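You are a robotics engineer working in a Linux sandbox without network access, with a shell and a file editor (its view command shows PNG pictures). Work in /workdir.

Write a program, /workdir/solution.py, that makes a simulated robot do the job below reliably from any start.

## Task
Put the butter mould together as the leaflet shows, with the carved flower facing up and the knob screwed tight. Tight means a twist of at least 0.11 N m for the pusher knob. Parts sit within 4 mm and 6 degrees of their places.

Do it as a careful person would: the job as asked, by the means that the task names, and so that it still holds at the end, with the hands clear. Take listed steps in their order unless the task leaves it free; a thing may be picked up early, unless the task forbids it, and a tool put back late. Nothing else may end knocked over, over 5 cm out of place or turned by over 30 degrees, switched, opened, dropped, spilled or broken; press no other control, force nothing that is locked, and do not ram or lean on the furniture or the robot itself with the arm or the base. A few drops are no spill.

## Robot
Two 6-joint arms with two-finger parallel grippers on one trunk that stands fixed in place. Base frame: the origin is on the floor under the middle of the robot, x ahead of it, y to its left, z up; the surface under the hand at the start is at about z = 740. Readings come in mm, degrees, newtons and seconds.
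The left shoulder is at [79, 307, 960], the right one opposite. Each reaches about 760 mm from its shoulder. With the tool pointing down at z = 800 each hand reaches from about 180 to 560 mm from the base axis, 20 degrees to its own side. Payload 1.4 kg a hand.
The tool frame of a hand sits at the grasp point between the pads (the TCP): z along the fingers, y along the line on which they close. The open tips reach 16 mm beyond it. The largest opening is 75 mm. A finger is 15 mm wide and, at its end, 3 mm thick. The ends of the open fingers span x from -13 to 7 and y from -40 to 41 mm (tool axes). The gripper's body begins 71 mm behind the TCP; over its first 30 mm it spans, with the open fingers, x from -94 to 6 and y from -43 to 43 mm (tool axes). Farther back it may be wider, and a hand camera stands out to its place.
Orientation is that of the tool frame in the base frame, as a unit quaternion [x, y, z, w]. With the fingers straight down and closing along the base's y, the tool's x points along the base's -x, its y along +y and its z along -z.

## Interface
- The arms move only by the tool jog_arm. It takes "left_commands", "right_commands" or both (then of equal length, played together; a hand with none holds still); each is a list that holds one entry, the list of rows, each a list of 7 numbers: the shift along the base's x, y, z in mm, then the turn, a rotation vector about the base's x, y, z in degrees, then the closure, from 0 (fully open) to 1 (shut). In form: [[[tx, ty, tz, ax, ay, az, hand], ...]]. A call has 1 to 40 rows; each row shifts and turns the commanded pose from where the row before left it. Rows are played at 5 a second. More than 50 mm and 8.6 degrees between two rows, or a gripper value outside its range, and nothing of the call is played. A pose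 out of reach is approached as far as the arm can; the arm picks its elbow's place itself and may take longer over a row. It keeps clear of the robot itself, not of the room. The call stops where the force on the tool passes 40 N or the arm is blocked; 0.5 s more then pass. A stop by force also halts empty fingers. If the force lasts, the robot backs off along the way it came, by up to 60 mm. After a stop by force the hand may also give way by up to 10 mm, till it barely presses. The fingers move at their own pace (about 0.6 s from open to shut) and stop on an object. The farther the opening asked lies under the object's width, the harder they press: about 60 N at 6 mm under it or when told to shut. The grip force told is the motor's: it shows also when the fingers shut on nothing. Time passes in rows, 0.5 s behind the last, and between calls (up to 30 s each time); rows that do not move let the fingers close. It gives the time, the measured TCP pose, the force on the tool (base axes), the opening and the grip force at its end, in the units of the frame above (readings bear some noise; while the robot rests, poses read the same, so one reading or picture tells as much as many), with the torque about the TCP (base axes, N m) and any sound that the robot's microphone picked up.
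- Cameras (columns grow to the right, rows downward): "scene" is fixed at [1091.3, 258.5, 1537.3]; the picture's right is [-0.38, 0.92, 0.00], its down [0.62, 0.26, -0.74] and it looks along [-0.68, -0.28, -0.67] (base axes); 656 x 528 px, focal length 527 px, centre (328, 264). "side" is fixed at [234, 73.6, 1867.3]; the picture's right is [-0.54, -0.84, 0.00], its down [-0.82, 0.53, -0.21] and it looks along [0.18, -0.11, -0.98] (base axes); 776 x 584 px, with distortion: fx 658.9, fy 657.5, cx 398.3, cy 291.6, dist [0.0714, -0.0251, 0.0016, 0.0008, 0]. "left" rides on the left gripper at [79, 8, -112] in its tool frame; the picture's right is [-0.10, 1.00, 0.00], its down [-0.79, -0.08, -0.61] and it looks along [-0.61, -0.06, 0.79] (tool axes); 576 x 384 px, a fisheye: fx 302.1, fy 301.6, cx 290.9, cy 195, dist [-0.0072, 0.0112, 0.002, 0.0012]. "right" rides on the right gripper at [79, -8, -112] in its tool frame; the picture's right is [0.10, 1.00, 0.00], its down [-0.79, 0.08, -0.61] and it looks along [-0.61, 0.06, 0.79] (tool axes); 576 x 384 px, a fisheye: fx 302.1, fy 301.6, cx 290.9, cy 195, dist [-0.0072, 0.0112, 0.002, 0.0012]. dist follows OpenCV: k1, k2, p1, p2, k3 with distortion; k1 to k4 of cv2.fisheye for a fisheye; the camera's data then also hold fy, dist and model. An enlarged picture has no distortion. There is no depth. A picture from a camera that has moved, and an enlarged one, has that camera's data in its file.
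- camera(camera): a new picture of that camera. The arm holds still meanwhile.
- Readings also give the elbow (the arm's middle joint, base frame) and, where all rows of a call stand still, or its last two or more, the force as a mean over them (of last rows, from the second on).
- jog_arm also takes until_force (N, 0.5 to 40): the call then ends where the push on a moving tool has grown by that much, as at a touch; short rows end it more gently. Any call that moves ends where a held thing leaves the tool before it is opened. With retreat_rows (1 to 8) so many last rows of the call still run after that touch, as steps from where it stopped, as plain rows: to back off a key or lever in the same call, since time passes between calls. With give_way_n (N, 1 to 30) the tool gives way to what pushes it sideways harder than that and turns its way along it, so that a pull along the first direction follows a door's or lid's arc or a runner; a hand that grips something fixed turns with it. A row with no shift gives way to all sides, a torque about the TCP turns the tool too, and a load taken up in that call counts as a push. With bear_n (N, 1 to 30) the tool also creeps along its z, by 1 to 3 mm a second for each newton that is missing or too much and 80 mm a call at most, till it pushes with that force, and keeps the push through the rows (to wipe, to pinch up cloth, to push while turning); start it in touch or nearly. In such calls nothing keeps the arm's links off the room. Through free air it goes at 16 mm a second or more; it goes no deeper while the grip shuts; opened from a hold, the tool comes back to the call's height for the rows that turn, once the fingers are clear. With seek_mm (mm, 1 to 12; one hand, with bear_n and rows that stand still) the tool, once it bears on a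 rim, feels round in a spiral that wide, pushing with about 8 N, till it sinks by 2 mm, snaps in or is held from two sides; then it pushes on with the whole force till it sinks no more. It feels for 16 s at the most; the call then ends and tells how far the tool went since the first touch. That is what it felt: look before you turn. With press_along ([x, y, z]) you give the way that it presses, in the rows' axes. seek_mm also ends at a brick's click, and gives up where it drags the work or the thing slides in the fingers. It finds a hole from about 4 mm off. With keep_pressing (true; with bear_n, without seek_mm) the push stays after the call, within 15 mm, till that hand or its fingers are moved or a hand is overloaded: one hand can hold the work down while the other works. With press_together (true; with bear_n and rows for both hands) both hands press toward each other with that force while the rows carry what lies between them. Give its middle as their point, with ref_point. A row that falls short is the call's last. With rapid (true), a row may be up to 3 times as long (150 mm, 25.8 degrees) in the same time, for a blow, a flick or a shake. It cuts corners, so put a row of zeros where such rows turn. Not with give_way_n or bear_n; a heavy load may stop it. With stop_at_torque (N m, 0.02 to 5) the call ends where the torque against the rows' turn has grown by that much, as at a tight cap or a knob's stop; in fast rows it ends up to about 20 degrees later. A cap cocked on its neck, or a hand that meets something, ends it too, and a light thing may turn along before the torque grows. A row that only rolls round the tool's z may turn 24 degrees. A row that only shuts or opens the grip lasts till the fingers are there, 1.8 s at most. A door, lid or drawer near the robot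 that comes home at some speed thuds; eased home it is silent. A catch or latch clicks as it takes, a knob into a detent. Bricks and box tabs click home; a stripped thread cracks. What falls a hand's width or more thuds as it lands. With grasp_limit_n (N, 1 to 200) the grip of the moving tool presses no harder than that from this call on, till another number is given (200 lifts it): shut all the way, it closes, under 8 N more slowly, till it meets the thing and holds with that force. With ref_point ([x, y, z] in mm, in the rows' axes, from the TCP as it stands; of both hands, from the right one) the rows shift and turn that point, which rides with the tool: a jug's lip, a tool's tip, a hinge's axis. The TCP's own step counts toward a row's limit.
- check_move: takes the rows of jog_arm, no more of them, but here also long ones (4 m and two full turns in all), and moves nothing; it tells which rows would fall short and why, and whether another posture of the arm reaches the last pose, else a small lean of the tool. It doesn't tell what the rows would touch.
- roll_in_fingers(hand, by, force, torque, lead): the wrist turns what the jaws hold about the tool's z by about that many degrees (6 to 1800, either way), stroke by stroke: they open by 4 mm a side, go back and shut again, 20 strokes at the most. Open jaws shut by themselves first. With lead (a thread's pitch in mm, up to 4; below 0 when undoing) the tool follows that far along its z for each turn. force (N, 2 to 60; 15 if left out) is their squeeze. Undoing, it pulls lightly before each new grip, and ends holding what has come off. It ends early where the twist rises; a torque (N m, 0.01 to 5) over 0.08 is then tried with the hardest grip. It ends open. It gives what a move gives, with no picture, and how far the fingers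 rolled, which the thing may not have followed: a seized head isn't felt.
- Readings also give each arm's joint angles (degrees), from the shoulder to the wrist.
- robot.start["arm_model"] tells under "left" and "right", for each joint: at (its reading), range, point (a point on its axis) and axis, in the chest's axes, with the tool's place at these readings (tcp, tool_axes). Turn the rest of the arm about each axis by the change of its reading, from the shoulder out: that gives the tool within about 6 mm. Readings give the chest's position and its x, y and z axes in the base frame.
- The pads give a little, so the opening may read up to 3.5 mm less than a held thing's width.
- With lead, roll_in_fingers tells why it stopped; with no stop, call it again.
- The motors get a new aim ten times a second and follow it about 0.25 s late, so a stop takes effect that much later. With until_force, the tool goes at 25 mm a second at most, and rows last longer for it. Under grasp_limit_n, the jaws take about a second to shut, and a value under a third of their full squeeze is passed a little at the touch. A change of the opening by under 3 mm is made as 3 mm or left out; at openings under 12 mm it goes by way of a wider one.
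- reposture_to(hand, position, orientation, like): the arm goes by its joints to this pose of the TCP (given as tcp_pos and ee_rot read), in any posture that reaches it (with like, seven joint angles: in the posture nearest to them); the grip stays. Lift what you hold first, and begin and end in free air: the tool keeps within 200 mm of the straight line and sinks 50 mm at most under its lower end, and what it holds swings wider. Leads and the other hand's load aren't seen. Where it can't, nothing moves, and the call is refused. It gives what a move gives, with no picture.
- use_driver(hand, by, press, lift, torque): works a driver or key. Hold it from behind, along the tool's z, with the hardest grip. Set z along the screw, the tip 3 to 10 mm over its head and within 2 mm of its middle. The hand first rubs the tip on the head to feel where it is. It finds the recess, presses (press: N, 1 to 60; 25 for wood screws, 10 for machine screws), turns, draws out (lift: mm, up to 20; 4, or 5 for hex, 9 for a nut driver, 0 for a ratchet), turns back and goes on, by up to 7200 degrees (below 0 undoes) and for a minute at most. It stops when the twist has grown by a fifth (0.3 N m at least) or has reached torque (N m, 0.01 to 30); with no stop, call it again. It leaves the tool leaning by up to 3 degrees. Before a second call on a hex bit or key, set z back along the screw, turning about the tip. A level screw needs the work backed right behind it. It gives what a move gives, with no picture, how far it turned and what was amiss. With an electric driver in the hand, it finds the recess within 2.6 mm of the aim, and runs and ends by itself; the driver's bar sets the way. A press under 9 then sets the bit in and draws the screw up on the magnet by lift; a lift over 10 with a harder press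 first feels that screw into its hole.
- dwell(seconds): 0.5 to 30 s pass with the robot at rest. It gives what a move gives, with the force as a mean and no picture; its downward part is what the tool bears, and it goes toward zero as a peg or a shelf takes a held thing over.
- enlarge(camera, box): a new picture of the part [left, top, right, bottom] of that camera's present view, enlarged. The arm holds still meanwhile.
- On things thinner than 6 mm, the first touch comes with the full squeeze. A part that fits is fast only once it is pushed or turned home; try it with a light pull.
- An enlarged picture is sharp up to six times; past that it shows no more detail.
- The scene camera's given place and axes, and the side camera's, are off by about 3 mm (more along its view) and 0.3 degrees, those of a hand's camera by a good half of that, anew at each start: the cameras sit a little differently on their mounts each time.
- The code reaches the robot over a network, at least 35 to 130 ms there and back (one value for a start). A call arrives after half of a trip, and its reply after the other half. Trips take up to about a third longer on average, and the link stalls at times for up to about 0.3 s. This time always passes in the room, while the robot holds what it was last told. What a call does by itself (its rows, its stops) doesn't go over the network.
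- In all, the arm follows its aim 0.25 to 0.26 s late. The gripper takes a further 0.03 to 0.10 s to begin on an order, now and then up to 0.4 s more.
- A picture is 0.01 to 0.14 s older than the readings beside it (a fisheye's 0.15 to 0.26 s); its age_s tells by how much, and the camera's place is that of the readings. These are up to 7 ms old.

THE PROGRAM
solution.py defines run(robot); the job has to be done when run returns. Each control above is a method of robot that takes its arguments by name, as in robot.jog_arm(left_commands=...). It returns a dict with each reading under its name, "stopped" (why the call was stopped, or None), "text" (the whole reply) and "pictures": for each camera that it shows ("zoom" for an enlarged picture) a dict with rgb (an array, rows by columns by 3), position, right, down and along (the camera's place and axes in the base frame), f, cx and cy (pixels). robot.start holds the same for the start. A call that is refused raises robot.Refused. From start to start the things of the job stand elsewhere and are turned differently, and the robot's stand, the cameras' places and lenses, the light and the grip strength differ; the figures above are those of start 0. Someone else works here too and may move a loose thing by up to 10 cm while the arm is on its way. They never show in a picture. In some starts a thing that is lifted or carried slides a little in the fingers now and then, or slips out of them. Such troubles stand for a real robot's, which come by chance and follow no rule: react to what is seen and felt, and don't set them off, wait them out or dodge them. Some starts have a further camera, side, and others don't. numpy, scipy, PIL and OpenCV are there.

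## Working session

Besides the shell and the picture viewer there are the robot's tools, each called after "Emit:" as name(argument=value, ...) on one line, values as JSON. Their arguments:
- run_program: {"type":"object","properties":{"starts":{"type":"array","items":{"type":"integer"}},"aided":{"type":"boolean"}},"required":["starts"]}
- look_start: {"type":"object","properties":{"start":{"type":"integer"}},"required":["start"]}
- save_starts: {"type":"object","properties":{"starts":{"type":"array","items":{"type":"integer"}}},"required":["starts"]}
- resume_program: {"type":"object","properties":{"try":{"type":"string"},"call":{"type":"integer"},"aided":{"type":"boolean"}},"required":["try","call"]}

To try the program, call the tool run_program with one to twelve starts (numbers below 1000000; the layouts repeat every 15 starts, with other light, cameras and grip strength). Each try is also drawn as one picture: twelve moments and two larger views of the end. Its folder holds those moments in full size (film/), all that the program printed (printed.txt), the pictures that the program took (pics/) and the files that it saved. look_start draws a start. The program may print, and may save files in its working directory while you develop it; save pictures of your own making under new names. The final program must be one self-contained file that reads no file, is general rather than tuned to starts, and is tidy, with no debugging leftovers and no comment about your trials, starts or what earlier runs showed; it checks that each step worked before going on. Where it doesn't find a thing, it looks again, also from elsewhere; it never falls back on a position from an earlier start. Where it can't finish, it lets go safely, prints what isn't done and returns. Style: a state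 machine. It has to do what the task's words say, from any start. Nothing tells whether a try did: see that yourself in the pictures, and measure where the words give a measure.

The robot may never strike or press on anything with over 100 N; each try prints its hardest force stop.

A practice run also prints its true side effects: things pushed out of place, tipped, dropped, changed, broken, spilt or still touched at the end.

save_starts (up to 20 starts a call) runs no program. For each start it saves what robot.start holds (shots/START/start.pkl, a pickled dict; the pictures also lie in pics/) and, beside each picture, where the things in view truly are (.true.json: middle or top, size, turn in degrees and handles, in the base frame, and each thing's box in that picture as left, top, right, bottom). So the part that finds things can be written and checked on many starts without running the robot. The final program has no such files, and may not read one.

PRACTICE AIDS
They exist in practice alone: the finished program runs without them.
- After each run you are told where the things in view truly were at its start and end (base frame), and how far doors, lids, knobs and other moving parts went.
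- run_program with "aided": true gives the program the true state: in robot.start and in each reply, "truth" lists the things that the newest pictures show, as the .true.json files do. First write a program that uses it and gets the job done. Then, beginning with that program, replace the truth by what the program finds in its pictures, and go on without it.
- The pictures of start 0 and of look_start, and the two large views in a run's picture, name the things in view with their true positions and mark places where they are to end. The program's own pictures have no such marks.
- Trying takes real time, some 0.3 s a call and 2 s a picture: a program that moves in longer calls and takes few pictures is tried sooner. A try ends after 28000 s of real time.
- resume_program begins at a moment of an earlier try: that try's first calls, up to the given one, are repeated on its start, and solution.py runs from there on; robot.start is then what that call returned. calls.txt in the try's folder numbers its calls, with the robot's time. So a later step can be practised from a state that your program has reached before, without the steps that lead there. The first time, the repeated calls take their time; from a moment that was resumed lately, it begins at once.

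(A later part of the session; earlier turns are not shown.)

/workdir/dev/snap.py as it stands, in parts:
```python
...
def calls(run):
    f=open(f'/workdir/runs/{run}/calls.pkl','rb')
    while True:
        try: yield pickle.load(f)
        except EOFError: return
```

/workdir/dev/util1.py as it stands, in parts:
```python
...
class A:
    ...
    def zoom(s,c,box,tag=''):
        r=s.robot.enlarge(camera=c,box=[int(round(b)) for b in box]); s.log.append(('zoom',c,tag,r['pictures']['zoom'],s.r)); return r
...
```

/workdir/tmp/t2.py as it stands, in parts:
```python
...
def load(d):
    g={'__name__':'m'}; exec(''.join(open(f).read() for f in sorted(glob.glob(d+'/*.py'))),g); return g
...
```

Emit:
run_program(starts=[82,83,84,85])

```text
start 82: the program ran to its end; ended at 816 s after 352 calls; force stops 0; side effects: none; picture: runs/029_start82/film.png
truly, at the start (base frame, mm): butter mould base middle [395.0, -190.0, 790.0], turned 118.0 degrees; carved flower plate middle [356.0, 9.0, 756.0], turned -139.0 degrees; grooved side board middle [485.0, 200.0, 779.0], turned 177.0 degrees; end board middle [426.0, -380.0, 779.0], turned -92.0 degrees; tie bar middle [634.0, -249.0, 747.0], turned 148.0 degrees; grooved side board middle [555.0, 152.0, 779.0], turned 2.0 degrees; end board middle [423.0, -450.0, 779.0], turned -92.0 degrees; tie bar middle [607.0, -425.0, 756.0], turned 0.0 degrees; butter pusher middle [407.0, -556.0, 785.0], turned 85.0 degrees; pusher knob middle [582.0, -562.0, 767.0], turned 120.0 degrees; mould parts board middle [520.0, 115.0, 744.0], turned -90.0 degrees; mould fittings board middle [512.0, -484.0, 750.0], turned -92.0 degrees
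truly, at the end (base frame, mm): butter mould base middle [396.0, -189.0, 790.0], turned 118.0 degrees; carved flower plate middle [396.0, -188.0, 769.0], turned 117.0 degrees; grooved side board middle [429.0, -171.0, 790.0], turned 118.0 degrees; end board middle [368.0, -133.0, 790.0], turned -62.0 degrees; tie bar middle [359.0, -117.0, 827.0], turned 118.0 degrees; grooved side board middle [364.0, -205.0, 790.0], turned -63.0 degrees; end board middle [426.0, -243.0, 790.0], turned -63.0 degrees; tie bar middle [433.0, -259.0, 827.0], turned 117.0 degrees; butter pusher middle [397.0, -190.0, 814.0], turned 116.0 degrees; pusher knob middle [397.0, -190.0, 858.0], turned -95.0 degrees
truly, parts that move: citrus press lever turns from 80 (shut) to 0 (open) degrees: 80 at the start, 80 to 80 on the way, 80 at the end; nut mill crank turns from 0 (shut) to 360 (open) degrees: -72000 at the start, -72000 to -72000 on the way, -72000 at the end
Done.

start 83: the program ran to its end; ended at 899 s after 381 calls; force stops 0; side effects: none; picture: runs/029_start83/film.png
truly, at the start (base frame, mm): butter mould base middle [335.0, -204.0, 790.0], turned 15.0 degrees; carved flower plate middle [429.0, -24.0, 758.0], turned -117.0 degrees; grooved side board middle [478.0, 182.0, 779.0], turned 175.0 degrees; end board middle [415.0, -392.0, 779.0], turned -86.0 degrees; tie bar middle [514.0, -368.0, 756.0], turned 16.0 degrees; grooved side board middle [576.0, 54.0, 779.0], turned -97.0 degrees; end board middle [420.0, -462.0, 779.0], turned -86.0 degrees; tie bar middle [621.0, -543.0, 756.0], turned 89.0 degrees; butter pusher middle [337.0, -554.0, 782.0], turned 156.0 degrees; pusher knob middle [597.0, -406.0, 767.0], turned -84.0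 degrees; mould fittings board middle [512.0, -486.0, 750.0], turned -86.0 degrees; yellow t-shirt middle [571.0, 418.0, 772.0], its own corners (two of the hem, then the upper outer ends) [[575.0, 339.0, 741.0], [567.0, 411.0, 741.0], [669.0, 467.0, 741.0], [494.0, 363.0, 741.0]], the middle of its top edge [593.0, 502.0, 745.0], 21% lying open; mould parts board middle [510.0, 96.0, 744.0], turned -92.0 degrees; press basket middle [372.0, 440.0, 563.0], turned -90.0 degrees
truly, at the end (base frame, mm): butter mould base middle [335.0, -203.0, 790.0], turned 15.0 degrees; carved flower plate middle [334.0, -204.0, 769.0], turned -166.0 degrees; grooved side board middle [344.0, -239.0, 790.0], turned 15.0 degrees; end board middle [275.0, -218.0, 790.0], turned -165.0 degrees; tie bar middle [412.0, -183.0, 827.0], turned -165.0 degrees; grooved side board middle [326.0, -168.0, 790.0], turned -165.0 degrees; end board middle [395.0, -188.0, 790.0], turned -166.0 degrees; tie bar middle [257.0, -223.0, 827.0], turned -165.0 degrees; butter pusher middle [336.0, -203.0, 814.0], turned -167.0 degrees; pusher knob middle [336.0, -203.0, 858.0], turned 50.0 degrees
truly, parts that move: citrus press lever turns from 80 (shut) to 0 (open) degrees: 80 at the start, 80 to 80 on the way, 80 at the end; nut mill crank turns from 0 (shut) to 360 (open) degrees: -72000 at the start, -72000 to -72000 on the way, -72000 at the end
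Done.

start 84: the program ran to its end; ended at 879 s after 383 calls; force stops 0; side effects: none; picture: runs/029_start84/film.png
truly, at the start (base frame, mm): butter mould base middle [366.0, -194.0, 790.0], turned 144.0 degrees; carved flower plate middle [442.0, -10.0, 758.0], turned 142.0 degrees; grooved side board middle [480.0, 198.0, 779.0], turned 175.0 degrees; end board middle [429.0, -382.0, 779.0], turned -90.0 degrees; tie bar middle [613.0, -169.0, 747.0], turned 47.0 degrees; grooved side board middle [563.0, 46.0, 779.0], turned -91.0 degrees; end board middle [429.0, -452.0, 779.0], turned -90.0 degrees; tie bar middle [511.0, -411.0, 756.0], turned 24.0 degrees; butter pusher middle [340.0, -546.0, 781.0], turned 55.0 degrees; pusher knob middle [530.0, -598.0, 767.0], turned -123.0 degrees; mould fittings board middle [519.0, -481.0, 750.0], turned -90.0 degrees; yellow t-shirt middle [571.0, 418.0, 772.0], its own corners (two of the hem, then the upper outer ends) [[575.0, 339.0, 741.0], [567.0, 411.0, 741.0], [669.0, 467.0, 741.0], [494.0, 363.0, 741.0]], the middle of its top edge [593.0, 502.0, 745.0], 21% lying open; mould parts board middle [512.0, 112.0, 744.0], turned -92.0 degrees
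truly, at the end (base frame, mm): butter mould base middle [366.0, -193.0, 790.0], turned 144.0 degrees; carved flower plate middle [365.0, -193.0, 769.0], turned 144.0 degrees; grooved side board middle [388.0, -164.0, 790.0], turned 144.0 degrees; end board middle [417.0, -230.0, 790.0], turned -37.0 degrees; tie bar middle [301.0, -146.0, 827.0], turned 144.0 degrees; grooved side board middle [344.0, -223.0, 790.0], turned -36.0 degrees; end board middle [317.0, -156.0, 790.0], turned -36.0 degrees; tie bar middle [431.0, -242.0, 827.0], turned 144.0 degrees; butter pusher middle [368.0, -195.0, 814.0], turned 142.0 degrees; pusher knob middle [368.0, -195.0, 858.0], turned 18.0 degrees
truly, parts that move: citrus press lever turns from 80 (shut) to 0 (open) degrees: 80 at the start, 80 to 80 on the way, 80 at the end; nut mill crank turns from 0 (shut) to 360 (open) degrees: -72000 at the start, -72000 to -72000 on the way, -72000 at the end
Done.

start 85: the program ran to its end; ended at 827 s after 349 calls; force stops 0; side effects: none; picture: runs/029_start85/film.png
truly, at the start (base frame, mm): butter mould base middle [351.0, -179.0, 790.0], turned 89.0 degrees; carved flower plate middle [497.0, 66.0, 758.0], turned -164.0 degrees; grooved side board middle [556.0, 246.0, 779.0], turned 159.0 degrees; end board middle [479.0, -360.0, 779.0], turned -92.0 degrees; tie bar middle [641.0, -314.0, 756.0], turned 152.0 degrees; grooved side board middle [533.0, 174.0, 779.0], turned -5.0 degrees; end board middle [477.0, -430.0, 779.0], turned -92.0 degrees; tie bar middle [564.0, -497.0, 756.0], turned -45.0 degrees; butter pusher middle [441.0, -533.0, 785.0], turned -54.0 degrees; pusher knob middle [661.0, -543.0, 767.0], turned -74.0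 degrees; mould fittings board middle [566.0, -463.0, 750.0], turned -92.0 degrees; mould parts board middle [567.0, 162.0, 744.0], turned -93.0 degrees
truly, at the end (base frame, mm): butter mould base middle [350.0, -179.0, 790.0], turned 89.0 degrees; carved flower plate middle [351.0, -179.0, 769.0], turned 89.0 degrees; grooved side board middle [387.0, -179.0, 790.0], turned 89.0 degrees; end board middle [350.0, -240.0, 790.0], turned -91.0 degrees; tie bar middle [349.0, -258.0, 827.0], turned 89.0 degrees; grooved side board middle [314.0, -178.0, 790.0], turned -91.0 degrees; end board middle [352.0, -117.0, 790.0], turned -91.0 degrees; tie bar middle [351.0, -99.0, 827.0], turned -90.0 degrees; butter pusher middle [350.0, -179.0, 814.0], turned -93.0 degrees; pusher knob middle [350.0, -179.0, 858.0], turned 105.0 degrees
truly, parts that move: citrus press lever turns from 80 (shut) to 0 (open) degrees: 80 at the start, 80 to 80 on the way, 80 at the end; nut mill crank turns from 0 (shut) to 360 (open) degrees: -72000 at the start, -72000 to -72000 on the way, -72000 at the end
Done.
```

Emit:
run_program(starts=[86,87,88,89])

```text
start 86: the program ran to its end; ended at 822 s after 348 calls; force stops 0; side effects: none; picture: runs/030_start86/film.png
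truly, at the start (base frame, mm): butter mould base middle [311.0, -142.0, 790.0], turned 4.0 degrees; carved flower plate middle [409.0, 108.0, 758.0], turned 123.0 degrees; grooved side board middle [485.0, 300.0, 779.0], turned 177.0 degrees; end board middle [416.0, -277.0, 779.0], turned -91.0 degrees; tie bar middle [554.0, -128.0, 747.0], turned 108.0 degrees; grooved side board middle [590.0, 142.0, 779.0], turned -82.0 degrees; end board middle [415.0, -347.0, 779.0], turned -91.0 degrees; tie bar middle [483.0, -229.0, 756.0], turned 5.0 degrees; butter pusher middle [403.0, -486.0, 785.0], turned -140.0 degrees; pusher knob middle [528.0, -406.0, 767.0], turned 27.0 degrees; mould fittings board middle [505.0, -377.0, 750.0], turned -91.0 degrees; mould parts board middle [520.0, 215.0, 744.0], turned -90.0 degrees; yellow t-shirt middle [571.0, 518.0, 772.0], its own corners (two of the hem, then the upper outer ends) [[575.0, 439.0, 741.0], [567.0, 511.0, 741.0], [669.0, 567.0, 741.0], [494.0, 463.0, 741.0]], the middle of its top edge [593.0, 602.0, 745.0], 21% lying open
truly, at the end (base frame, mm): butter mould base middle [311.0, -142.0, 790.0], turned 4.0 degrees; carved flower plate middle [311.0, -142.0, 769.0], turned -177.0 degrees; grooved side board middle [308.0, -106.0, 790.0], turned -177.0 degrees; end board middle [372.0, -138.0, 790.0], turned 4.0 degrees; tie bar middle [230.0, -147.0, 827.0], turned -176.0 degrees; grooved side board middle [312.0, -178.0, 790.0], turned 4.0 degrees; end board middle [248.0, -145.0, 790.0], turned 3.0 degrees; tie bar middle [390.0, -137.0, 827.0], turned 4.0 degrees; butter pusher middle [308.0, -143.0, 814.0], turned 2.0 degrees; pusher knob middle [308.0, -143.0, 858.0], turned 92.0 degrees
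truly, parts that move: citrus press lever turns from 80 (shut) to 0 (open) degrees: 80 at the start, 80 to 80 on the way, 80 at the end
Done.

start 87: the program ran to its end; ended at 898 s after 383 calls; force stops 0; side effects: none; picture: runs/030_start87/film.png
truly, at the start (base frame, mm): butter mould base middle [334.0, -175.0, 790.0], turned -28.0 degrees; carved flower plate middle [470.0, 35.0, 758.0], turned -12.0 degrees; grooved side board middle [485.0, 200.0, 779.0], turned 177.0 degrees; end board middle [403.0, -368.0, 779.0], turned -86.0 degrees; tie bar middle [593.0, -335.0, 756.0], turned -56.0 degrees; grooved side board middle [580.0, 113.0, 779.0], turned -174.0 degrees; end board middle [408.0, -438.0, 779.0], turned -86.0 degrees; tie bar middle [597.0, -563.0, 756.0], turned 166.0 degrees; butter pusher middle [395.0, -511.0, 785.0], turned 161.0 degrees; pusher knob middle [610.0, -429.0, 767.0], turned -35.0 degrees; yellow t-shirt middle [571.0, 418.0, 772.0], its own corners (two of the hem, then the upper outer ends) [[575.0, 339.0, 741.0], [567.0, 411.0, 741.0], [669.0, 467.0, 741.0], [494.0, 363.0, 741.0]], the middle of its top edge [593.0, 502.0, 745.0], 21% lying open; mould fittings board middle [500.0, -462.0, 750.0], turned -86.0 degrees; mould parts board middle [520.0, 115.0, 744.0], turned -90.0 degrees
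truly, at the end (base frame, mm): butter mould base middle [334.0, -175.0, 790.0], turned -29.0 degrees; carved flower plate middle [334.0, -175.0, 769.0], turned -28.0 degrees; grooved side board middle [352.0, -143.0, 790.0], turned 151.0 degrees; end board middle [280.0, -144.0, 790.0], turned -30.0 degrees; tie bar middle [404.0, -213.0, 827.0], turned -29.0 degrees; grooved side board middle [316.0, -207.0, 790.0], turned -29.0 degrees; end board middle [389.0, -204.0, 790.0], turned -30.0 degrees; tie bar middle [264.0, -136.0, 827.0], turned -29.0 degrees; butter pusher middle [332.0, -174.0, 814.0], turned -30.0 degrees; pusher knob middle [332.0, -174.0, 858.0], turned -4.0 degrees; mould fittings board middle [500.0, -462.0, 750.0], turned -86.0 degrees
truly, parts that move: citrus press lever turns from 80 (shut) to 0 (open) degrees: 80 at the start, 80 to 80 on the way, 80 at the end; nut mill crank turns from 0 (shut) to 360 (open) degrees: -72000 at the start, -72000 to -72000 on the way, -72000 at the end
Done.

start 88: the program ran to its end; ended at 844 s after 348 calls; force stops 0; side effects: none; picture: runs/030_start88/film.png
truly, at the start (base frame, mm): butter mould base middle [307.0, -181.0, 790.0], turned 12.0 degrees; carved flower plate middle [413.0, 9.0, 758.0], turned 12.0 degrees; grooved side board middle [483.0, 197.0, 779.0], turned 179.0 degrees; end board middle [397.0, -370.0, 779.0], turned -89.0 degrees; tie bar middle [585.0, -168.0, 747.0], turned 47.0 degrees; grooved side board middle [548.0, 73.0, 779.0], turned -94.0 degrees; end board middle [398.0, -440.0, 779.0], turned -89.0 degrees; tie bar middle [523.0, -585.0, 756.0], turned -27.0 degrees; butter pusher middle [377.0, -564.0, 785.0], turned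 -148.0 degrees; pusher knob middle [600.0, -527.0, 767.0], turned 163.0 degrees; mould fittings board middle [489.0, -469.0, 750.0], turned -89.0 degrees; yellow t-shirt middle [571.0, 418.0, 772.0], its own corners (two of the hem, then the upper outer ends) [[575.0, 339.0, 741.0], [567.0, 411.0, 741.0], [669.0, 467.0, 741.0], [494.0, 363.0, 741.0]], the middle of its top edge [593.0, 502.0, 745.0], 21% lying open; mould parts board middle [521.0, 113.0, 744.0], turned -88.0 degrees
truly, at the end (base frame, mm): butter mould base middle [306.0, -181.0, 790.0], turned 12.0 degrees; carved flower plate middle [306.0, -181.0, 769.0], turned 12.0 degrees; grooved side board middle [313.0, -217.0, 790.0], turned 12.0 degrees; end board middle [245.0, -192.0, 790.0], turned 11.0 degrees; tie bar middle [385.0, -164.0, 827.0], turned -168.0 degrees; grooved side board middle [299.0, -145.0, 790.0], turned -168.0 degrees; end board middle [366.0, -167.0, 790.0], turned 12.0 degrees; tie bar middle [227.0, -196.0, 827.0], turned -168.0 degrees; butter pusher middle [304.0, -181.0, 814.0], turned -170.0 degrees; pusher knob middle [304.0, -181.0, 858.0], turned -69.0 degrees
truly, parts that move: citrus press lever turns from 80 (shut) to 0 (open) degrees: 80 at the start, 80 to 80 on the way, 80 at the end; nut mill crank turns from 0 (shut) to 360 (open) degrees: -72000 at the start, -72000 to -72000 on the way, -72000 at the end
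Done.

start 89: the program ran to its end; ended at 904 s after 382 calls; force stops 0; side effects: none; picture: runs/030_start89/film.png
truly, at the start (base frame, mm): butter mould base middle [415.0, -97.0, 790.0], turned -149.0 degrees; carved flower plate middle [469.0, 109.0, 758.0], turned 88.0 degrees; grooved side board middle [581.0, 264.0, 779.0], turned -158.0 degrees; end board middle [530.0, -275.0, 779.0], turned -90.0 degrees; tie bar middle [623.0, -219.0, 755.0], turned 30.0 degrees; grooved side board middle [643.0, 210.0, 779.0], turned -175.0 degrees; end board middle [530.0, -345.0, 779.0], turned -90.0 degrees; tie bar middle [718.0, -330.0, 756.0], turned 171.0 degrees; butter pusher middle [447.0, -459.0, 782.0], turned 26.0 degrees; pusher knob middle [636.0, -463.0, 767.0], turned -99.0 degrees; mould fittings board middle [620.0, -375.0, 750.0], turned -90.0 degrees; mould parts board middle [600.0, 217.0, 744.0], turned -86.0 degrees
truly, at the end (base frame, mm): butter mould base middle [415.0, -97.0, 790.0], turned -150.0 degrees; carved flower plate middle [415.0, -97.0, 769.0], turned 30.0 degrees; grooved side board middle [433.0, -129.0, 790.0], turned 30.0 degrees; end board middle [362.0, -129.0, 790.0], turned -150.0 degrees; tie bar middle [346.0, -138.0, 827.0], turned 30.0 degrees; grooved side board middle [397.0, -66.0, 790.0], turned -150.0 degrees; end board middle [468.0, -67.0, 790.0], turned -150.0 degrees; tie bar middle [484.0, -57.0, 827.0], turned -150.0 degrees; butter pusher middle [414.0, -98.0, 814.0], turned 28.0 degrees; pusher knob middle [414.0, -98.0, 858.0], turned 16.0 degrees
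truly, parts that move: nut mill crank turns from 0 (shut) to 360 (open) degrees: -72000 at the start, -72000 to -72000 on the way, -72000 at the end; citrus press lever turns from 80 (shut) to 0 (open) degrees: 80 at the start, 80 to 80 on the way, 80 at the end
Done.
```

```bash
cd /workdir; cat > dev/gaps.py <<'EOF'
# re-searches in clean runs: long thinking after pictures. python3 dev/gaps.py 028 029
import sys,glob
for pre in sys.argv[1:]:
  for d in sorted(glob.glob('/workdir/runs/%s*'%pre)):
    rows=[l.split() for l in open(d+'/calls.txt') if l[0].isdigit()]
    rows=[(int(r[0]),float(r[1]),r[3]) for r in rows]
    out=[]
    for a,b in zip(rows,rows[1:]):
        dt=b[1]-a[1]
        if a[2]=='enlarge' and (dt>14 or b[2]=='enlarge' and dt>2.5): out.append('#%d@%ds+%.0f%s'%(a[0],a[1],dt,b[2][0]))
    print(d.split('/')[-1],len(rows),' '.join(out))
EOF
python3 dev/gaps.py 028 029 030; ls runs/028_start76/pics | head -8; ls runs/028_start76/pics | wc -l
```

```text
028_start76 372 #4@7s+5e #6@12s+5e #8@17s+25j
028_start77 338 #4@7s+5e #6@12s+5e #8@17s+28j #78@179s+3e
028_start79 311 #4@7s+4e #6@11s+5e #8@16s+27j
028_start80 387 #4@8s+5e #6@13s+5e #8@18s+28j #209@415s+17j #239@477s+16j
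029_start82 352 #4@8s+5e #6@13s+4e #8@18s+24j #82@173s+3e
029_start83 381 #4@7s+5e #6@12s+4e #8@16s+24j #26@61s+26j #33@90s+20j
029_start84 383 #4@7s+5e #6@12s+4e #8@16s+24j
029_start85 349 #4@8s+5e #6@13s+4e #8@17s+25j
030_start86 348 #4@7s+5e #6@11s+4e #8@15s+24j #91@184s+21j
030_start87 383 #4@7s+4e #6@11s+4e #8@16s+22j #313@607s+3e
030_start88 348 #4@7s+4e #6@12s+4e #8@16s+24j
030_start89 382 #4@8s+4e #6@13s+4e #8@17s+30j
000_left.json
000_left.png
000_right.json
000_right.png
000_scene.json
000_scene.png
000_side.json
000_side.png
342
```

```bash
cd /workdir; cat > dev/pm.py <<'EOF'
# python3 dev/pm.py out.png run:a-b [run:a-b ...]   montage of the program's pictures
import sys,glob,os,cv2,numpy as np
tiles=[]
for spec in sys.argv[2:]:
    run,rng=spec.split(':'); a,b=map(int,rng.split('-'))
    for p in sorted(glob.glob(f'/workdir/runs/{run}/pics/*.png')):
        n=int(os.path.basename(p).split('_')[0])
        if a<=n<=b and 'zoom' in p:
            im=cv2.imread(p); s=min(250/im.shape[1],220/im.shape[0]); im=cv2.resize(im,None,fx=s,fy=s,interpolation=cv2.INTER_AREA)
            t=np.zeros((220,250,3),np.uint8); t[:im.shape[0],:im.shape[1]]=im[:220,:250]
            cv2.putText(t,'%s #%d'%(run[-2:],n),(3,14),0,0.5,(0,255,255),1); tiles.append(t)
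while len(tiles)%6: tiles.append(np.zeros((220,250,3),np.uint8))
cv2.imwrite(sys.argv[1],np.vstack([np.hstack(tiles[i:i+6]) for i in range(0,len(tiles),6)])); print(len(tiles))
EOF
ls runs/028_start80/pics | sed -n 180,200p | tr '\n' ' '; sed -n '196,245p' runs/028_start80/calls.txt | awk '{printf "%s:%s%s ",$1,$2,substr($4,1,1)}'; python3 dev/pm.py tmp/m.png 028_start80:196-245
```

```text
193_zoom.png 194_zoom.json 194_zoom.png 197_zoom.json 197_zoom.png 198_zoom.json 198_zoom.png 200_zoom.json 200_zoom.png 201_zoom.json 201_zoom.png 203_zoom.json 203_zoom.png 206_zoom.json 206_zoom.png 208_zoom.json 208_zoom.png 211_zoom.json 211_zoom.png 213_zoom.json 213_zoom.png 196:388.4e 197:392.1j 198:392.2e 199:399.1j 200:399.2e 201:402.8j 202:402.9e 203:404.3e 204:408.6j 205:408.7e 206:410.0e 207:413.7j 208:415.7j 209:415.8e 210:433.0j 211:433.1e 212:435.9j 213:436.0e 214:438.0j 215:438.1e 216:438.8e 217:441.1j 218:441.1e 219:443.0j 220:443.1e 221:444.9j 222:446.4j 223:448.0j 224:448.1e 225:456.7j 226:456.8e 227:456.9e 228:460.2j 229:460.3e 230:460.4e 231:463.8j 232:463.9e 233:470.5j 234:470.6e 235:473.1j 236:473.2e 237:475.6j 238:477.6j 239:477.7e 240:493.4j 241:493.5e 242:496.0j 243:496.1e 244:498.2j 245:498.3e 24
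```

View /workdir/tmp/m.png

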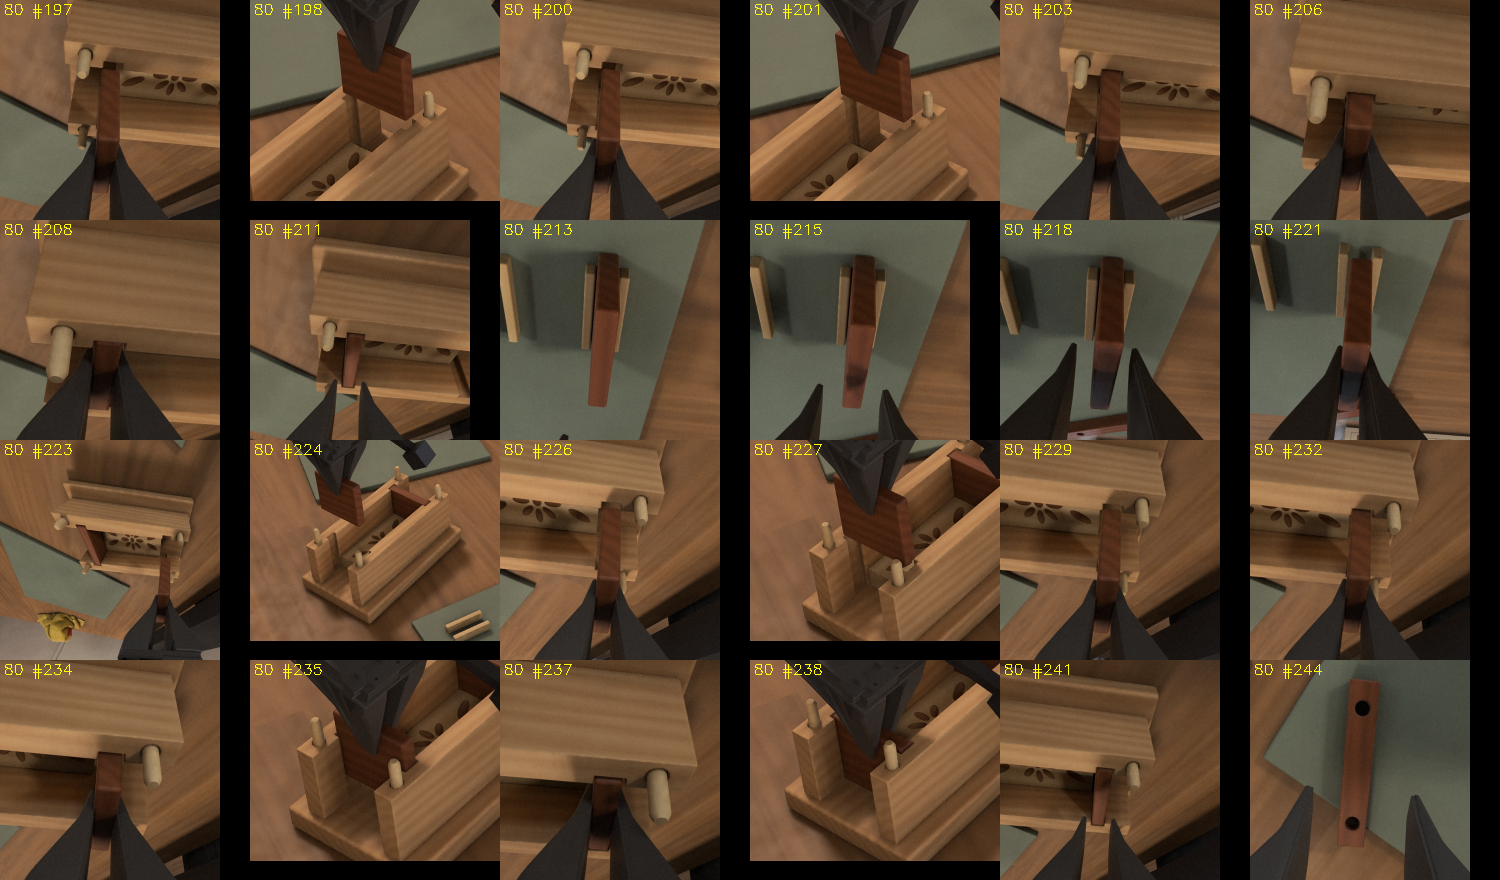

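```bash
cd /workdir; python3 dev/pm.py tmp/m.png 029_start83:10-42 030_start86:88-100 028_start77:72-84 029_start82:78-88 030_start87:308-320
```

```text
36
```

View /workdir/tmp/m.png

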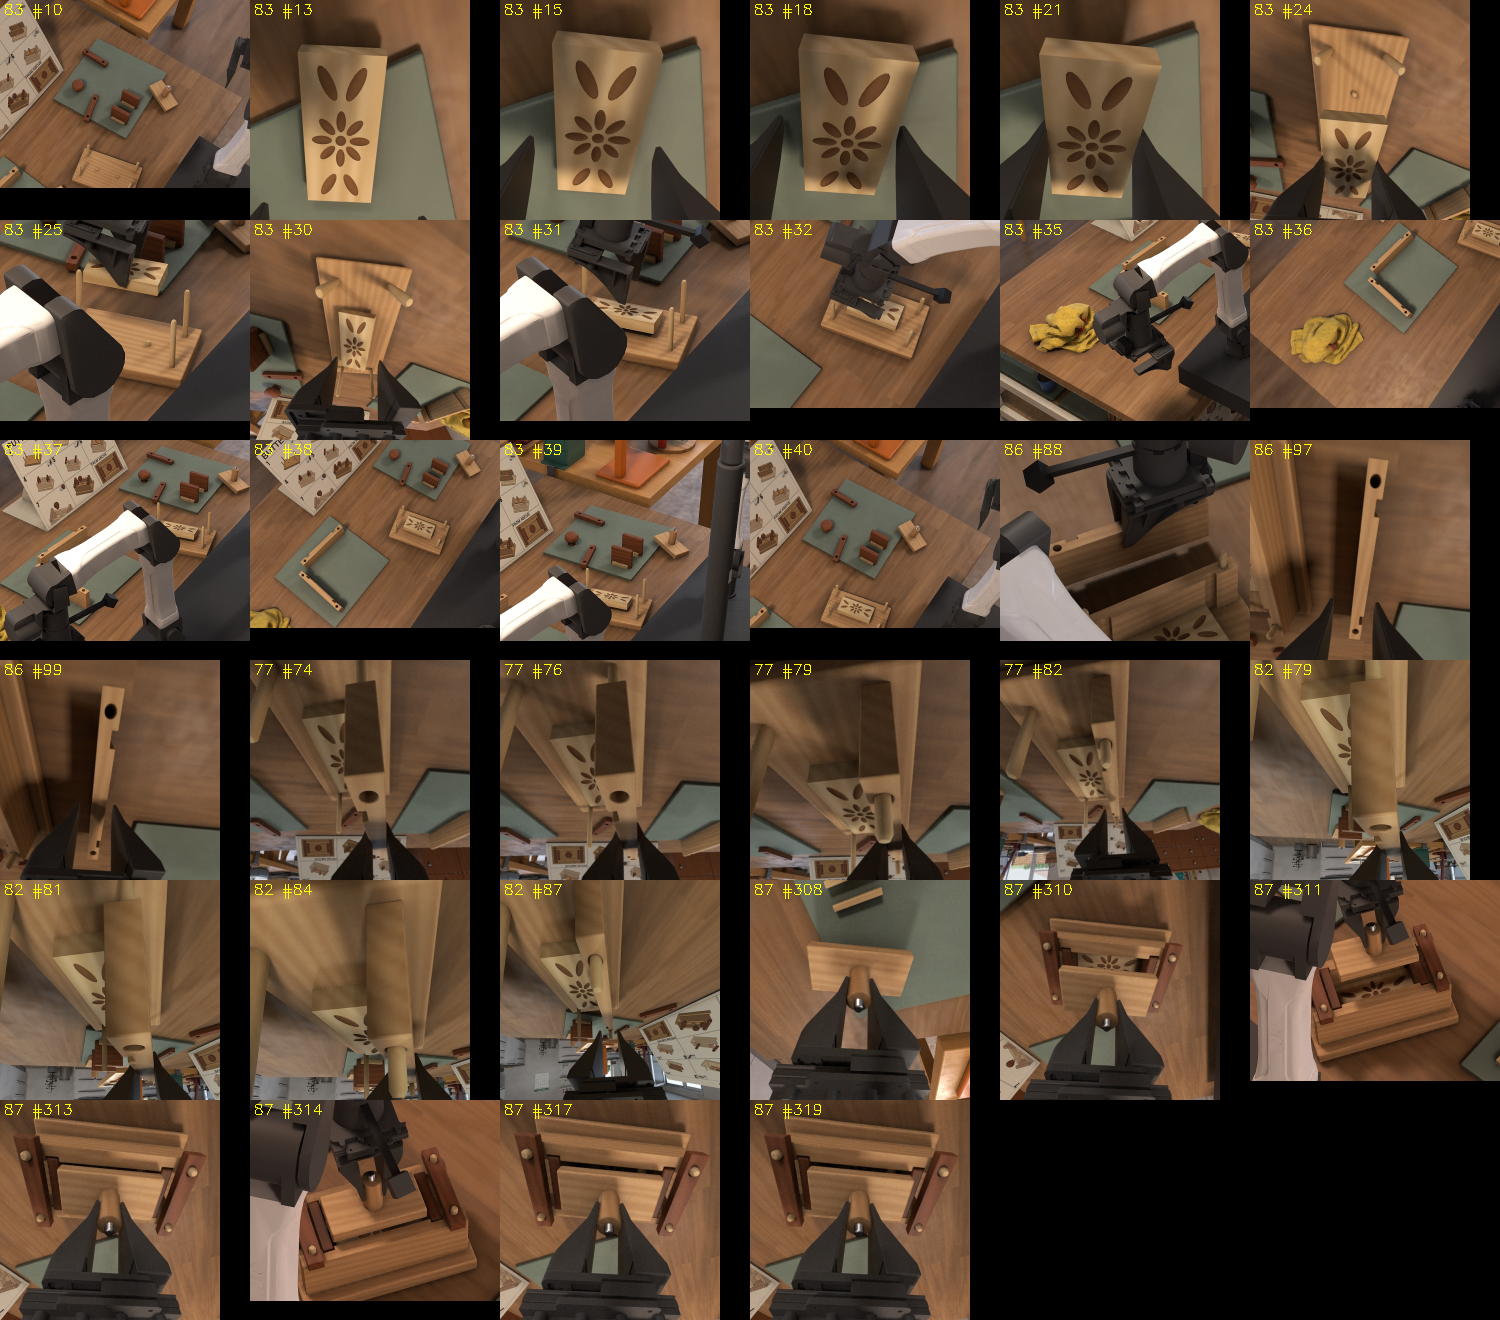

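```bash
cd /workdir; cat > dev/gaps.py <<'EOF'
# mid-run searches in clean runs: a wide picture of the scene camera followed by thinking. python3 dev/gaps.py 028 029
import sys,glob,json,os,numpy as np
from PIL import Image
for pre in sys.argv[1:]:
  for d in sorted(glob.glob('/workdir/runs/%s*'%pre)):
    rows=[l.split() for l in open(d+'/calls.txt') if l[0].isdigit()]
    rows=[(int(r[0]),float(r[1]),r[3]) for r in rows]
    E=[i for i,r in enumerate(rows) if r[2]=='enlarge']
    P=sorted(glob.glob(d+'/pics/*zoom.json')); assert len(P)==len(E),(len(P),len(E))
    scene=np.array(json.load(open(d+'/pics/000_scene.json'))['position']); out=[]
    for i,p in zip(E,P):
        j=json.load(open(p)); pos=np.array(j['position'])
        if np.linalg.norm(pos-scene)>1 or rows[i][0]<10: continue
        w=Image.open(p[:-4]+'png').size[0]/j['f']*(pos[2]-760)/-j['along'][2]
        k=next((k for k in range(i,len(rows)) if rows[k][2]!='enlarge'),i)
        if w>400 and rows[k][1]-rows[i][1]>6.5: out.append('%s(w%.0f+%.0fs)'%(os.path.basename(p)[:3],w,rows[k][1]-rows[i][1]))
    print(d.split('/')[-1],len(rows),' '.join(out))
EOF
python3 dev/gaps.py 028 029 030
```

```text
028_start76 372 
028_start77 338 
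028_start79 311 
028_start80 387 
029_start82 352 
029_start83 381 031(w412+26s) 035(w901+22s) 037(w798+21s) 039(w715+20s)
029_start84 383 
029_start85 349 
030_start86 348 109(w435+21s)
030_start87 383 
030_start88 348 
030_start89 382 257(w495+13s)
```

```bash
cd /workdir; python3 dev/pm.py tmp/m.png 030_start86:100-118 030_start89:246-266
```

```text
18
```

View /workdir/tmp/m.png

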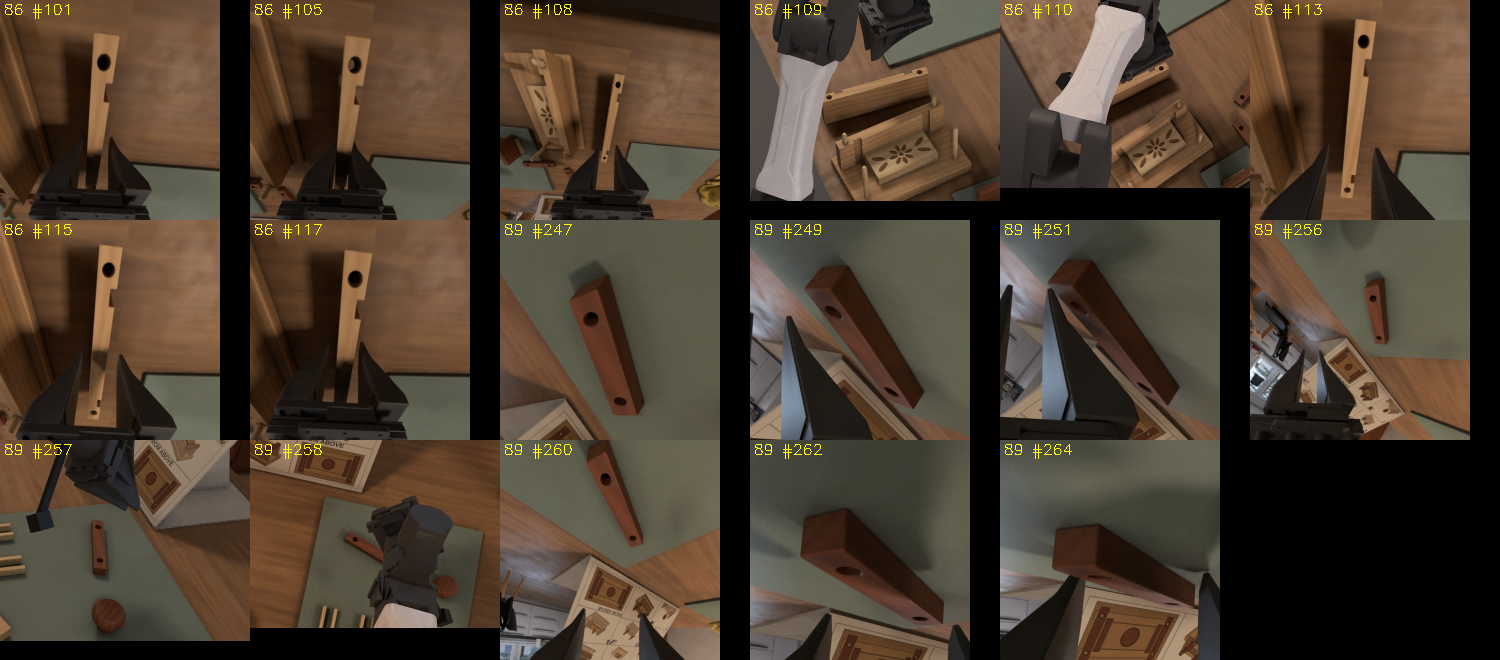

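Emit:
run_program(starts=[4590,7218,31416,271829])

```text
start 4590: the program ran to its end; ended at 863 s after 349 calls; force stops 0; side effects: none; picture: runs/031_start4590/film.png
truly, at the start (base frame, mm): butter mould base middle [426.0, -87.0, 790.0], turned -133.0 degrees; carved flower plate middle [424.0, 118.0, 758.0], turned -163.0 degrees; grooved side board middle [507.0, 285.0, 779.0], turned -2.0 degrees; end board middle [381.0, -304.0, 779.0], turned -87.0 degrees; tie bar middle [593.0, -54.0, 747.0], turned 1.0 degrees; grooved side board middle [541.0, 215.0, 779.0], turned -171.0 degrees; end board middle [385.0, -374.0, 779.0], turned -87.0 degrees; tie bar middle [510.0, -361.0, 756.0], turned -94.0 degrees; butter pusher middle [292.0, -460.0, 781.0], turned 128.0 degrees; pusher knob middle [537.0, -519.0, 767.0], turned 47.0 degrees; mould fittings board middle [477.0, -398.0, 750.0], turned -87.0 degrees; yellow t-shirt middle [571.0, 518.0, 772.0], its own corners (two of the hem, then the upper outer ends) [[575.0, 439.0, 741.0], [567.0, 511.0, 741.0], [669.0, 567.0, 741.0], [494.0, 463.0, 741.0]], the middle of its top edge [593.0, 602.0, 745.0], 21% lying open; mould parts board middle [520.0, 215.0, 744.0], turned -90.0 degrees
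truly, at the end (base frame, mm): butter mould base middle [426.0, -87.0, 790.0], turned -133.0 degrees; carved flower plate middle [427.0, -87.0, 769.0], turned -133.0 degrees; grooved side board middle [400.0, -63.0, 790.0], turned -133.0 degrees; end board middle [468.0, -42.0, 790.0], turned -133.0 degrees; tie bar middle [480.0, -28.0, 827.0], turned -133.0 degrees; grooved side board middle [453.0, -112.0, 790.0], turned 47.0 degrees; end board middle [385.0, -133.0, 790.0], turned -134.0 degrees; tie bar middle [372.0, -145.0, 827.0], turned -133.0 degrees; butter pusher middle [425.0, -89.0, 814.0], turned -135.0 degrees; pusher knob middle [425.0, -89.0, 858.0], turned 94.0 degrees; mould fittings board middle [477.0, -398.0, 750.0], turned -87.0 degrees
truly, parts that move: citrus press lever turns from 80 (shut) to 0 (open) degrees: 80 at the start, 80 to 80 on the way, 80 at the end; nut mill crank turns from 0 (shut) to 360 (open) degrees: -72000 at the start, -72000 to -72000 on the way, -72000 at the end
Done.

start 7218: the program ran to its end; ended at 959 s after 408 calls; force stops 0; side effects: none; picture: runs/031_start7218/film.png
truly, at the start (base frame, mm): butter mould base middle [401.0, -139.0, 790.0], turned -152.0 degrees; carved flower plate middle [472.0, 56.0, 758.0], turned -165.0 degrees; grooved side board middle [554.0, 236.0, 779.0], turned -57.0 degrees; end board middle [467.0, -346.0, 779.0], turned -91.0 degrees; tie bar middle [668.0, -102.0, 747.0], turned 34.0 degrees; grooved side board middle [618.0, 125.0, 779.0], turned 168.0 degrees; end board middle [466.0, -416.0, 779.0], turned -91.0 degrees; tie bar middle [594.0, -437.0, 756.0], turned 90.0 degrees; butter pusher middle [440.0, -504.0, 785.0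], turned -158.0 degrees; pusher knob middle [623.0, -521.0, 767.0], turned -24.0 degrees; mould fittings board middle [555.0, -448.0, 750.0], turned -91.0 degrees; yellow t-shirt middle [621.0, 468.0, 772.0], its own corners (two of the hem, then the upper outer ends) [[625.0, 389.0, 741.0], [617.0, 461.0, 741.0], [719.0, 517.0, 741.0], [544.0, 413.0, 741.0]], the middle of its top edge [643.0, 552.0, 745.0], 21% lying open; mould parts board middle [549.0, 152.0, 744.0], turned -99.0 degrees
truly, at the end (base frame, mm): butter mould base middle [401.0, -139.0, 790.0], turned -152.0 degrees; carved flower plate middle [401.0, -138.0, 769.0], turned -152.0 degrees; grooved side board middle [384.0, -107.0, 790.0], turned -152.0 degrees; end board middle [455.0, -110.0, 790.0], turned -153.0 degrees; tie bar middle [472.0, -101.0, 827.0], turned 28.0 degrees; grooved side board middle [419.0, -171.0, 790.0], turned 28.0 degrees; end board middle [348.0, -169.0, 790.0], turned -152.0 degrees; tie bar middle [331.0, -176.0, 827.0], turned 28.0 degrees; butter pusher middle [401.0, -139.0, 814.0], turned -154.0 degrees; pusher knob middle [401.0, -139.0, 858.0], turned 135.0 degrees
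truly, parts that move: citrus press lever turns from 80 (shut) to 0 (open) degrees: 80 at the start, 80 to 80 on the way, 80 at the end; nut mill crank turns from 0 (shut) to 360 (open) degrees: -72000 at the start, -72000 to -72000 on the way, -72000 at the end
Done.

start 31416: the program ran to its end; ended at 906 s after 384 calls; force stops 0; side effects: none; picture: runs/031_start31416/film.png
truly, at the start (base frame, mm): butter mould base middle [489.0, -97.0, 790.0], turned -130.0 degrees; carved flower plate middle [471.0, 111.0, 758.0], turned 70.0 degrees; grooved side board middle [587.0, 288.0, 779.0], turned 174.0 degrees; end board middle [483.0, -293.0, 779.0], turned -87.0 degrees; tie bar middle [656.0, -294.0, 756.0], turned -72.0 degrees; grooved side board middle [583.0, 213.0, 779.0], turned -5.0 degrees; end board middle [486.0, -363.0, 779.0], turned -87.0 degrees; tie bar middle [648.0, -467.0, 756.0], turned 86.0 degrees; butter pusher middle [465.0, -457.0, 785.0], turned 162.0 degrees; pusher knob middle [652.0, -529.0, 767.0], turned 43.0 degrees; mould parts board middle [617.0, 201.0, 744.0], turned -93.0 degrees; yellow t-shirt middle [671.0, 518.0, 772.0], its own corners (two of the hem, then the upper outer ends) [[675.0, 439.0, 741.0], [667.0, 511.0, 741.0], [769.0, 567.0, 741.0], [594.0, 463.0, 741.0]], the middle of its top edge [693.0, 602.0, 745.0], 21% lying open; mould fittings board middle [577.0, -389.0, 750.0], turned -87.0 degrees
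truly, at the end (base frame, mm): butter mould base middle [489.0, -97.0, 790.0], turned -130.0 degrees; carved flower plate middle [490.0, -97.0, 769.0], turned 49.0 degrees; grooved side board middle [461.0, -73.0, 790.0], turned -130.0 degrees; end board middle [449.0, -144.0, 790.0], turned -130.0 degrees; tie bar middle [437.0, -158.0, 827.0], turned -130.0 degrees; grooved side board middle [517.0, -120.0, 790.0], turned 50.0 degrees; end board middle [530.0, -50.0, 790.0], turned -130.0 degrees; tie bar middle [541.0, -35.0, 827.0], turned -130.0 degrees; butter pusher middle [490.0, -96.0, 814.0], turned 48.0 degrees; pusher knob middle [490.0, -96.0, 858.0], turned 148.0 degrees
truly, parts that move: citrus press lever turns from 80 (shut) to 0 (open) degrees: 80 at the start, 80 to 80 on the way, 80 at the end; nut mill crank turns from 0 (shut) to 360 (open) degrees: -72000 at the start, -72000 to -72000 on the way, -72000 at the end
Done.

start 271829: the program ran to its end; ended at 880 s after 369 calls; force stops 0; side effects: none; picture: runs/031_start271829/film.png
truly, at the start (base frame, mm): butter mould base middle [415.0, -98.0, 790.0], turned -150.0 degrees; carved flower plate middle [469.0, 109.0, 758.0], turned 88.0 degrees; grooved side board middle [581.0, 264.0, 779.0], turned -158.0 degrees; end board middle [530.0, -275.0, 779.0], turned -90.0 degrees; tie bar middle [623.0, -219.0, 755.0], turned 30.0 degrees; grooved side board middle [644.0, 210.0, 779.0], turned -175.0 degrees; end board middle [530.0, -345.0, 779.0], turned -90.0 degrees; tie bar middle [718.0, -330.0, 756.0], turned 171.0 degrees; butter pusher middle [447.0, -459.0, 782.0], turned 26.0 degrees; pusher knob middle [636.0, -463.0, 767.0], turned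 -99.0 degrees; mould parts board middle [600.0, 217.0, 744.0], turned -86.0 degrees
truly, at the end (base frame, mm): butter mould base middle [415.0, -98.0, 790.0], turned -150.0 degrees; carved flower plate middle [414.0, -98.0, 769.0], turned -150.0 degrees; grooved side board middle [433.0, -129.0, 790.0], turned 30.0 degrees; end board middle [363.0, -129.0, 790.0], turned -150.0 degrees; tie bar middle [346.0, -138.0, 827.0], turned -150.0 degrees; grooved side board middle [397.0, -66.0, 790.0], turned -150.0 degrees; end board middle [468.0, -67.0, 790.0], turned -151.0 degrees; tie bar middle [484.0, -58.0, 827.0], turned -150.0 degrees; butter pusher middle [415.0, -97.0, 814.0], turned 28.0 degrees; pusher knob middle [415.0, -97.0, 858.0], turned 17.0 degrees
truly, parts that move: nut mill crank turns from 0 (shut) to 360 (open) degrees: -72000 at the start, -72000 to -72000 on the way, -72000 at the end; citrus press lever turns from 80 (shut) to 0 (open) degrees: 80 at the start, 80 to 80 on the way, 80 at the end
Done.
```

```bash
cd /workdir; python3 dev/gaps.py 031; cmp solution.py bak/clean_028.py && cmp solution.py runs/031_start4590/solution.py && echo "solution.py is the tested file"; grep -n "open(\|truth\|pickle\|import \|print(\|sleep" solution.py; grep -n -i "trial\|earlier\|debug\|TODO\|layout\|start [0-9]" solution.py; awk 'length>120' solution.py | wc -l
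```

```text
031_start271829 369 226(w596+15s)
031_start31416 384 
031_start4590 349 
031_start7218 408 261(w417+10s) 277(w421+12s)
solution.py is the tested file
8:from collections import Counter
9:from contextlib import suppress
10:from functools import cache, cached_property, partial
11:from itertools import islice, pairwise, product, takewhile
13:import cv2
14:import numpy as np
15:from scipy.optimize import linprog
16:from scipy.spatial import ConvexHull
17:from scipy.spatial.transform import Rotation
933:    """One arm. Poses given to it are true ones; it keeps learning how its readings differ from the truth."""
1826:                print(f'Could not work out the step "{state.__name__}": {error}')
2242:        print('The mould is not where it was put together.' if world.look(None, [world.base]) else 'Done.')
2247:        print('Not done:', ', '.join(steps + ['screw the knob tight'] * (not self.tight) or ['take the hands away']))
0
```

```bash
cd /workdir; python3 dev/pm.py tmp/m.png 031_start271829:217-232 031_start7218:250-284
```

```text
24
```

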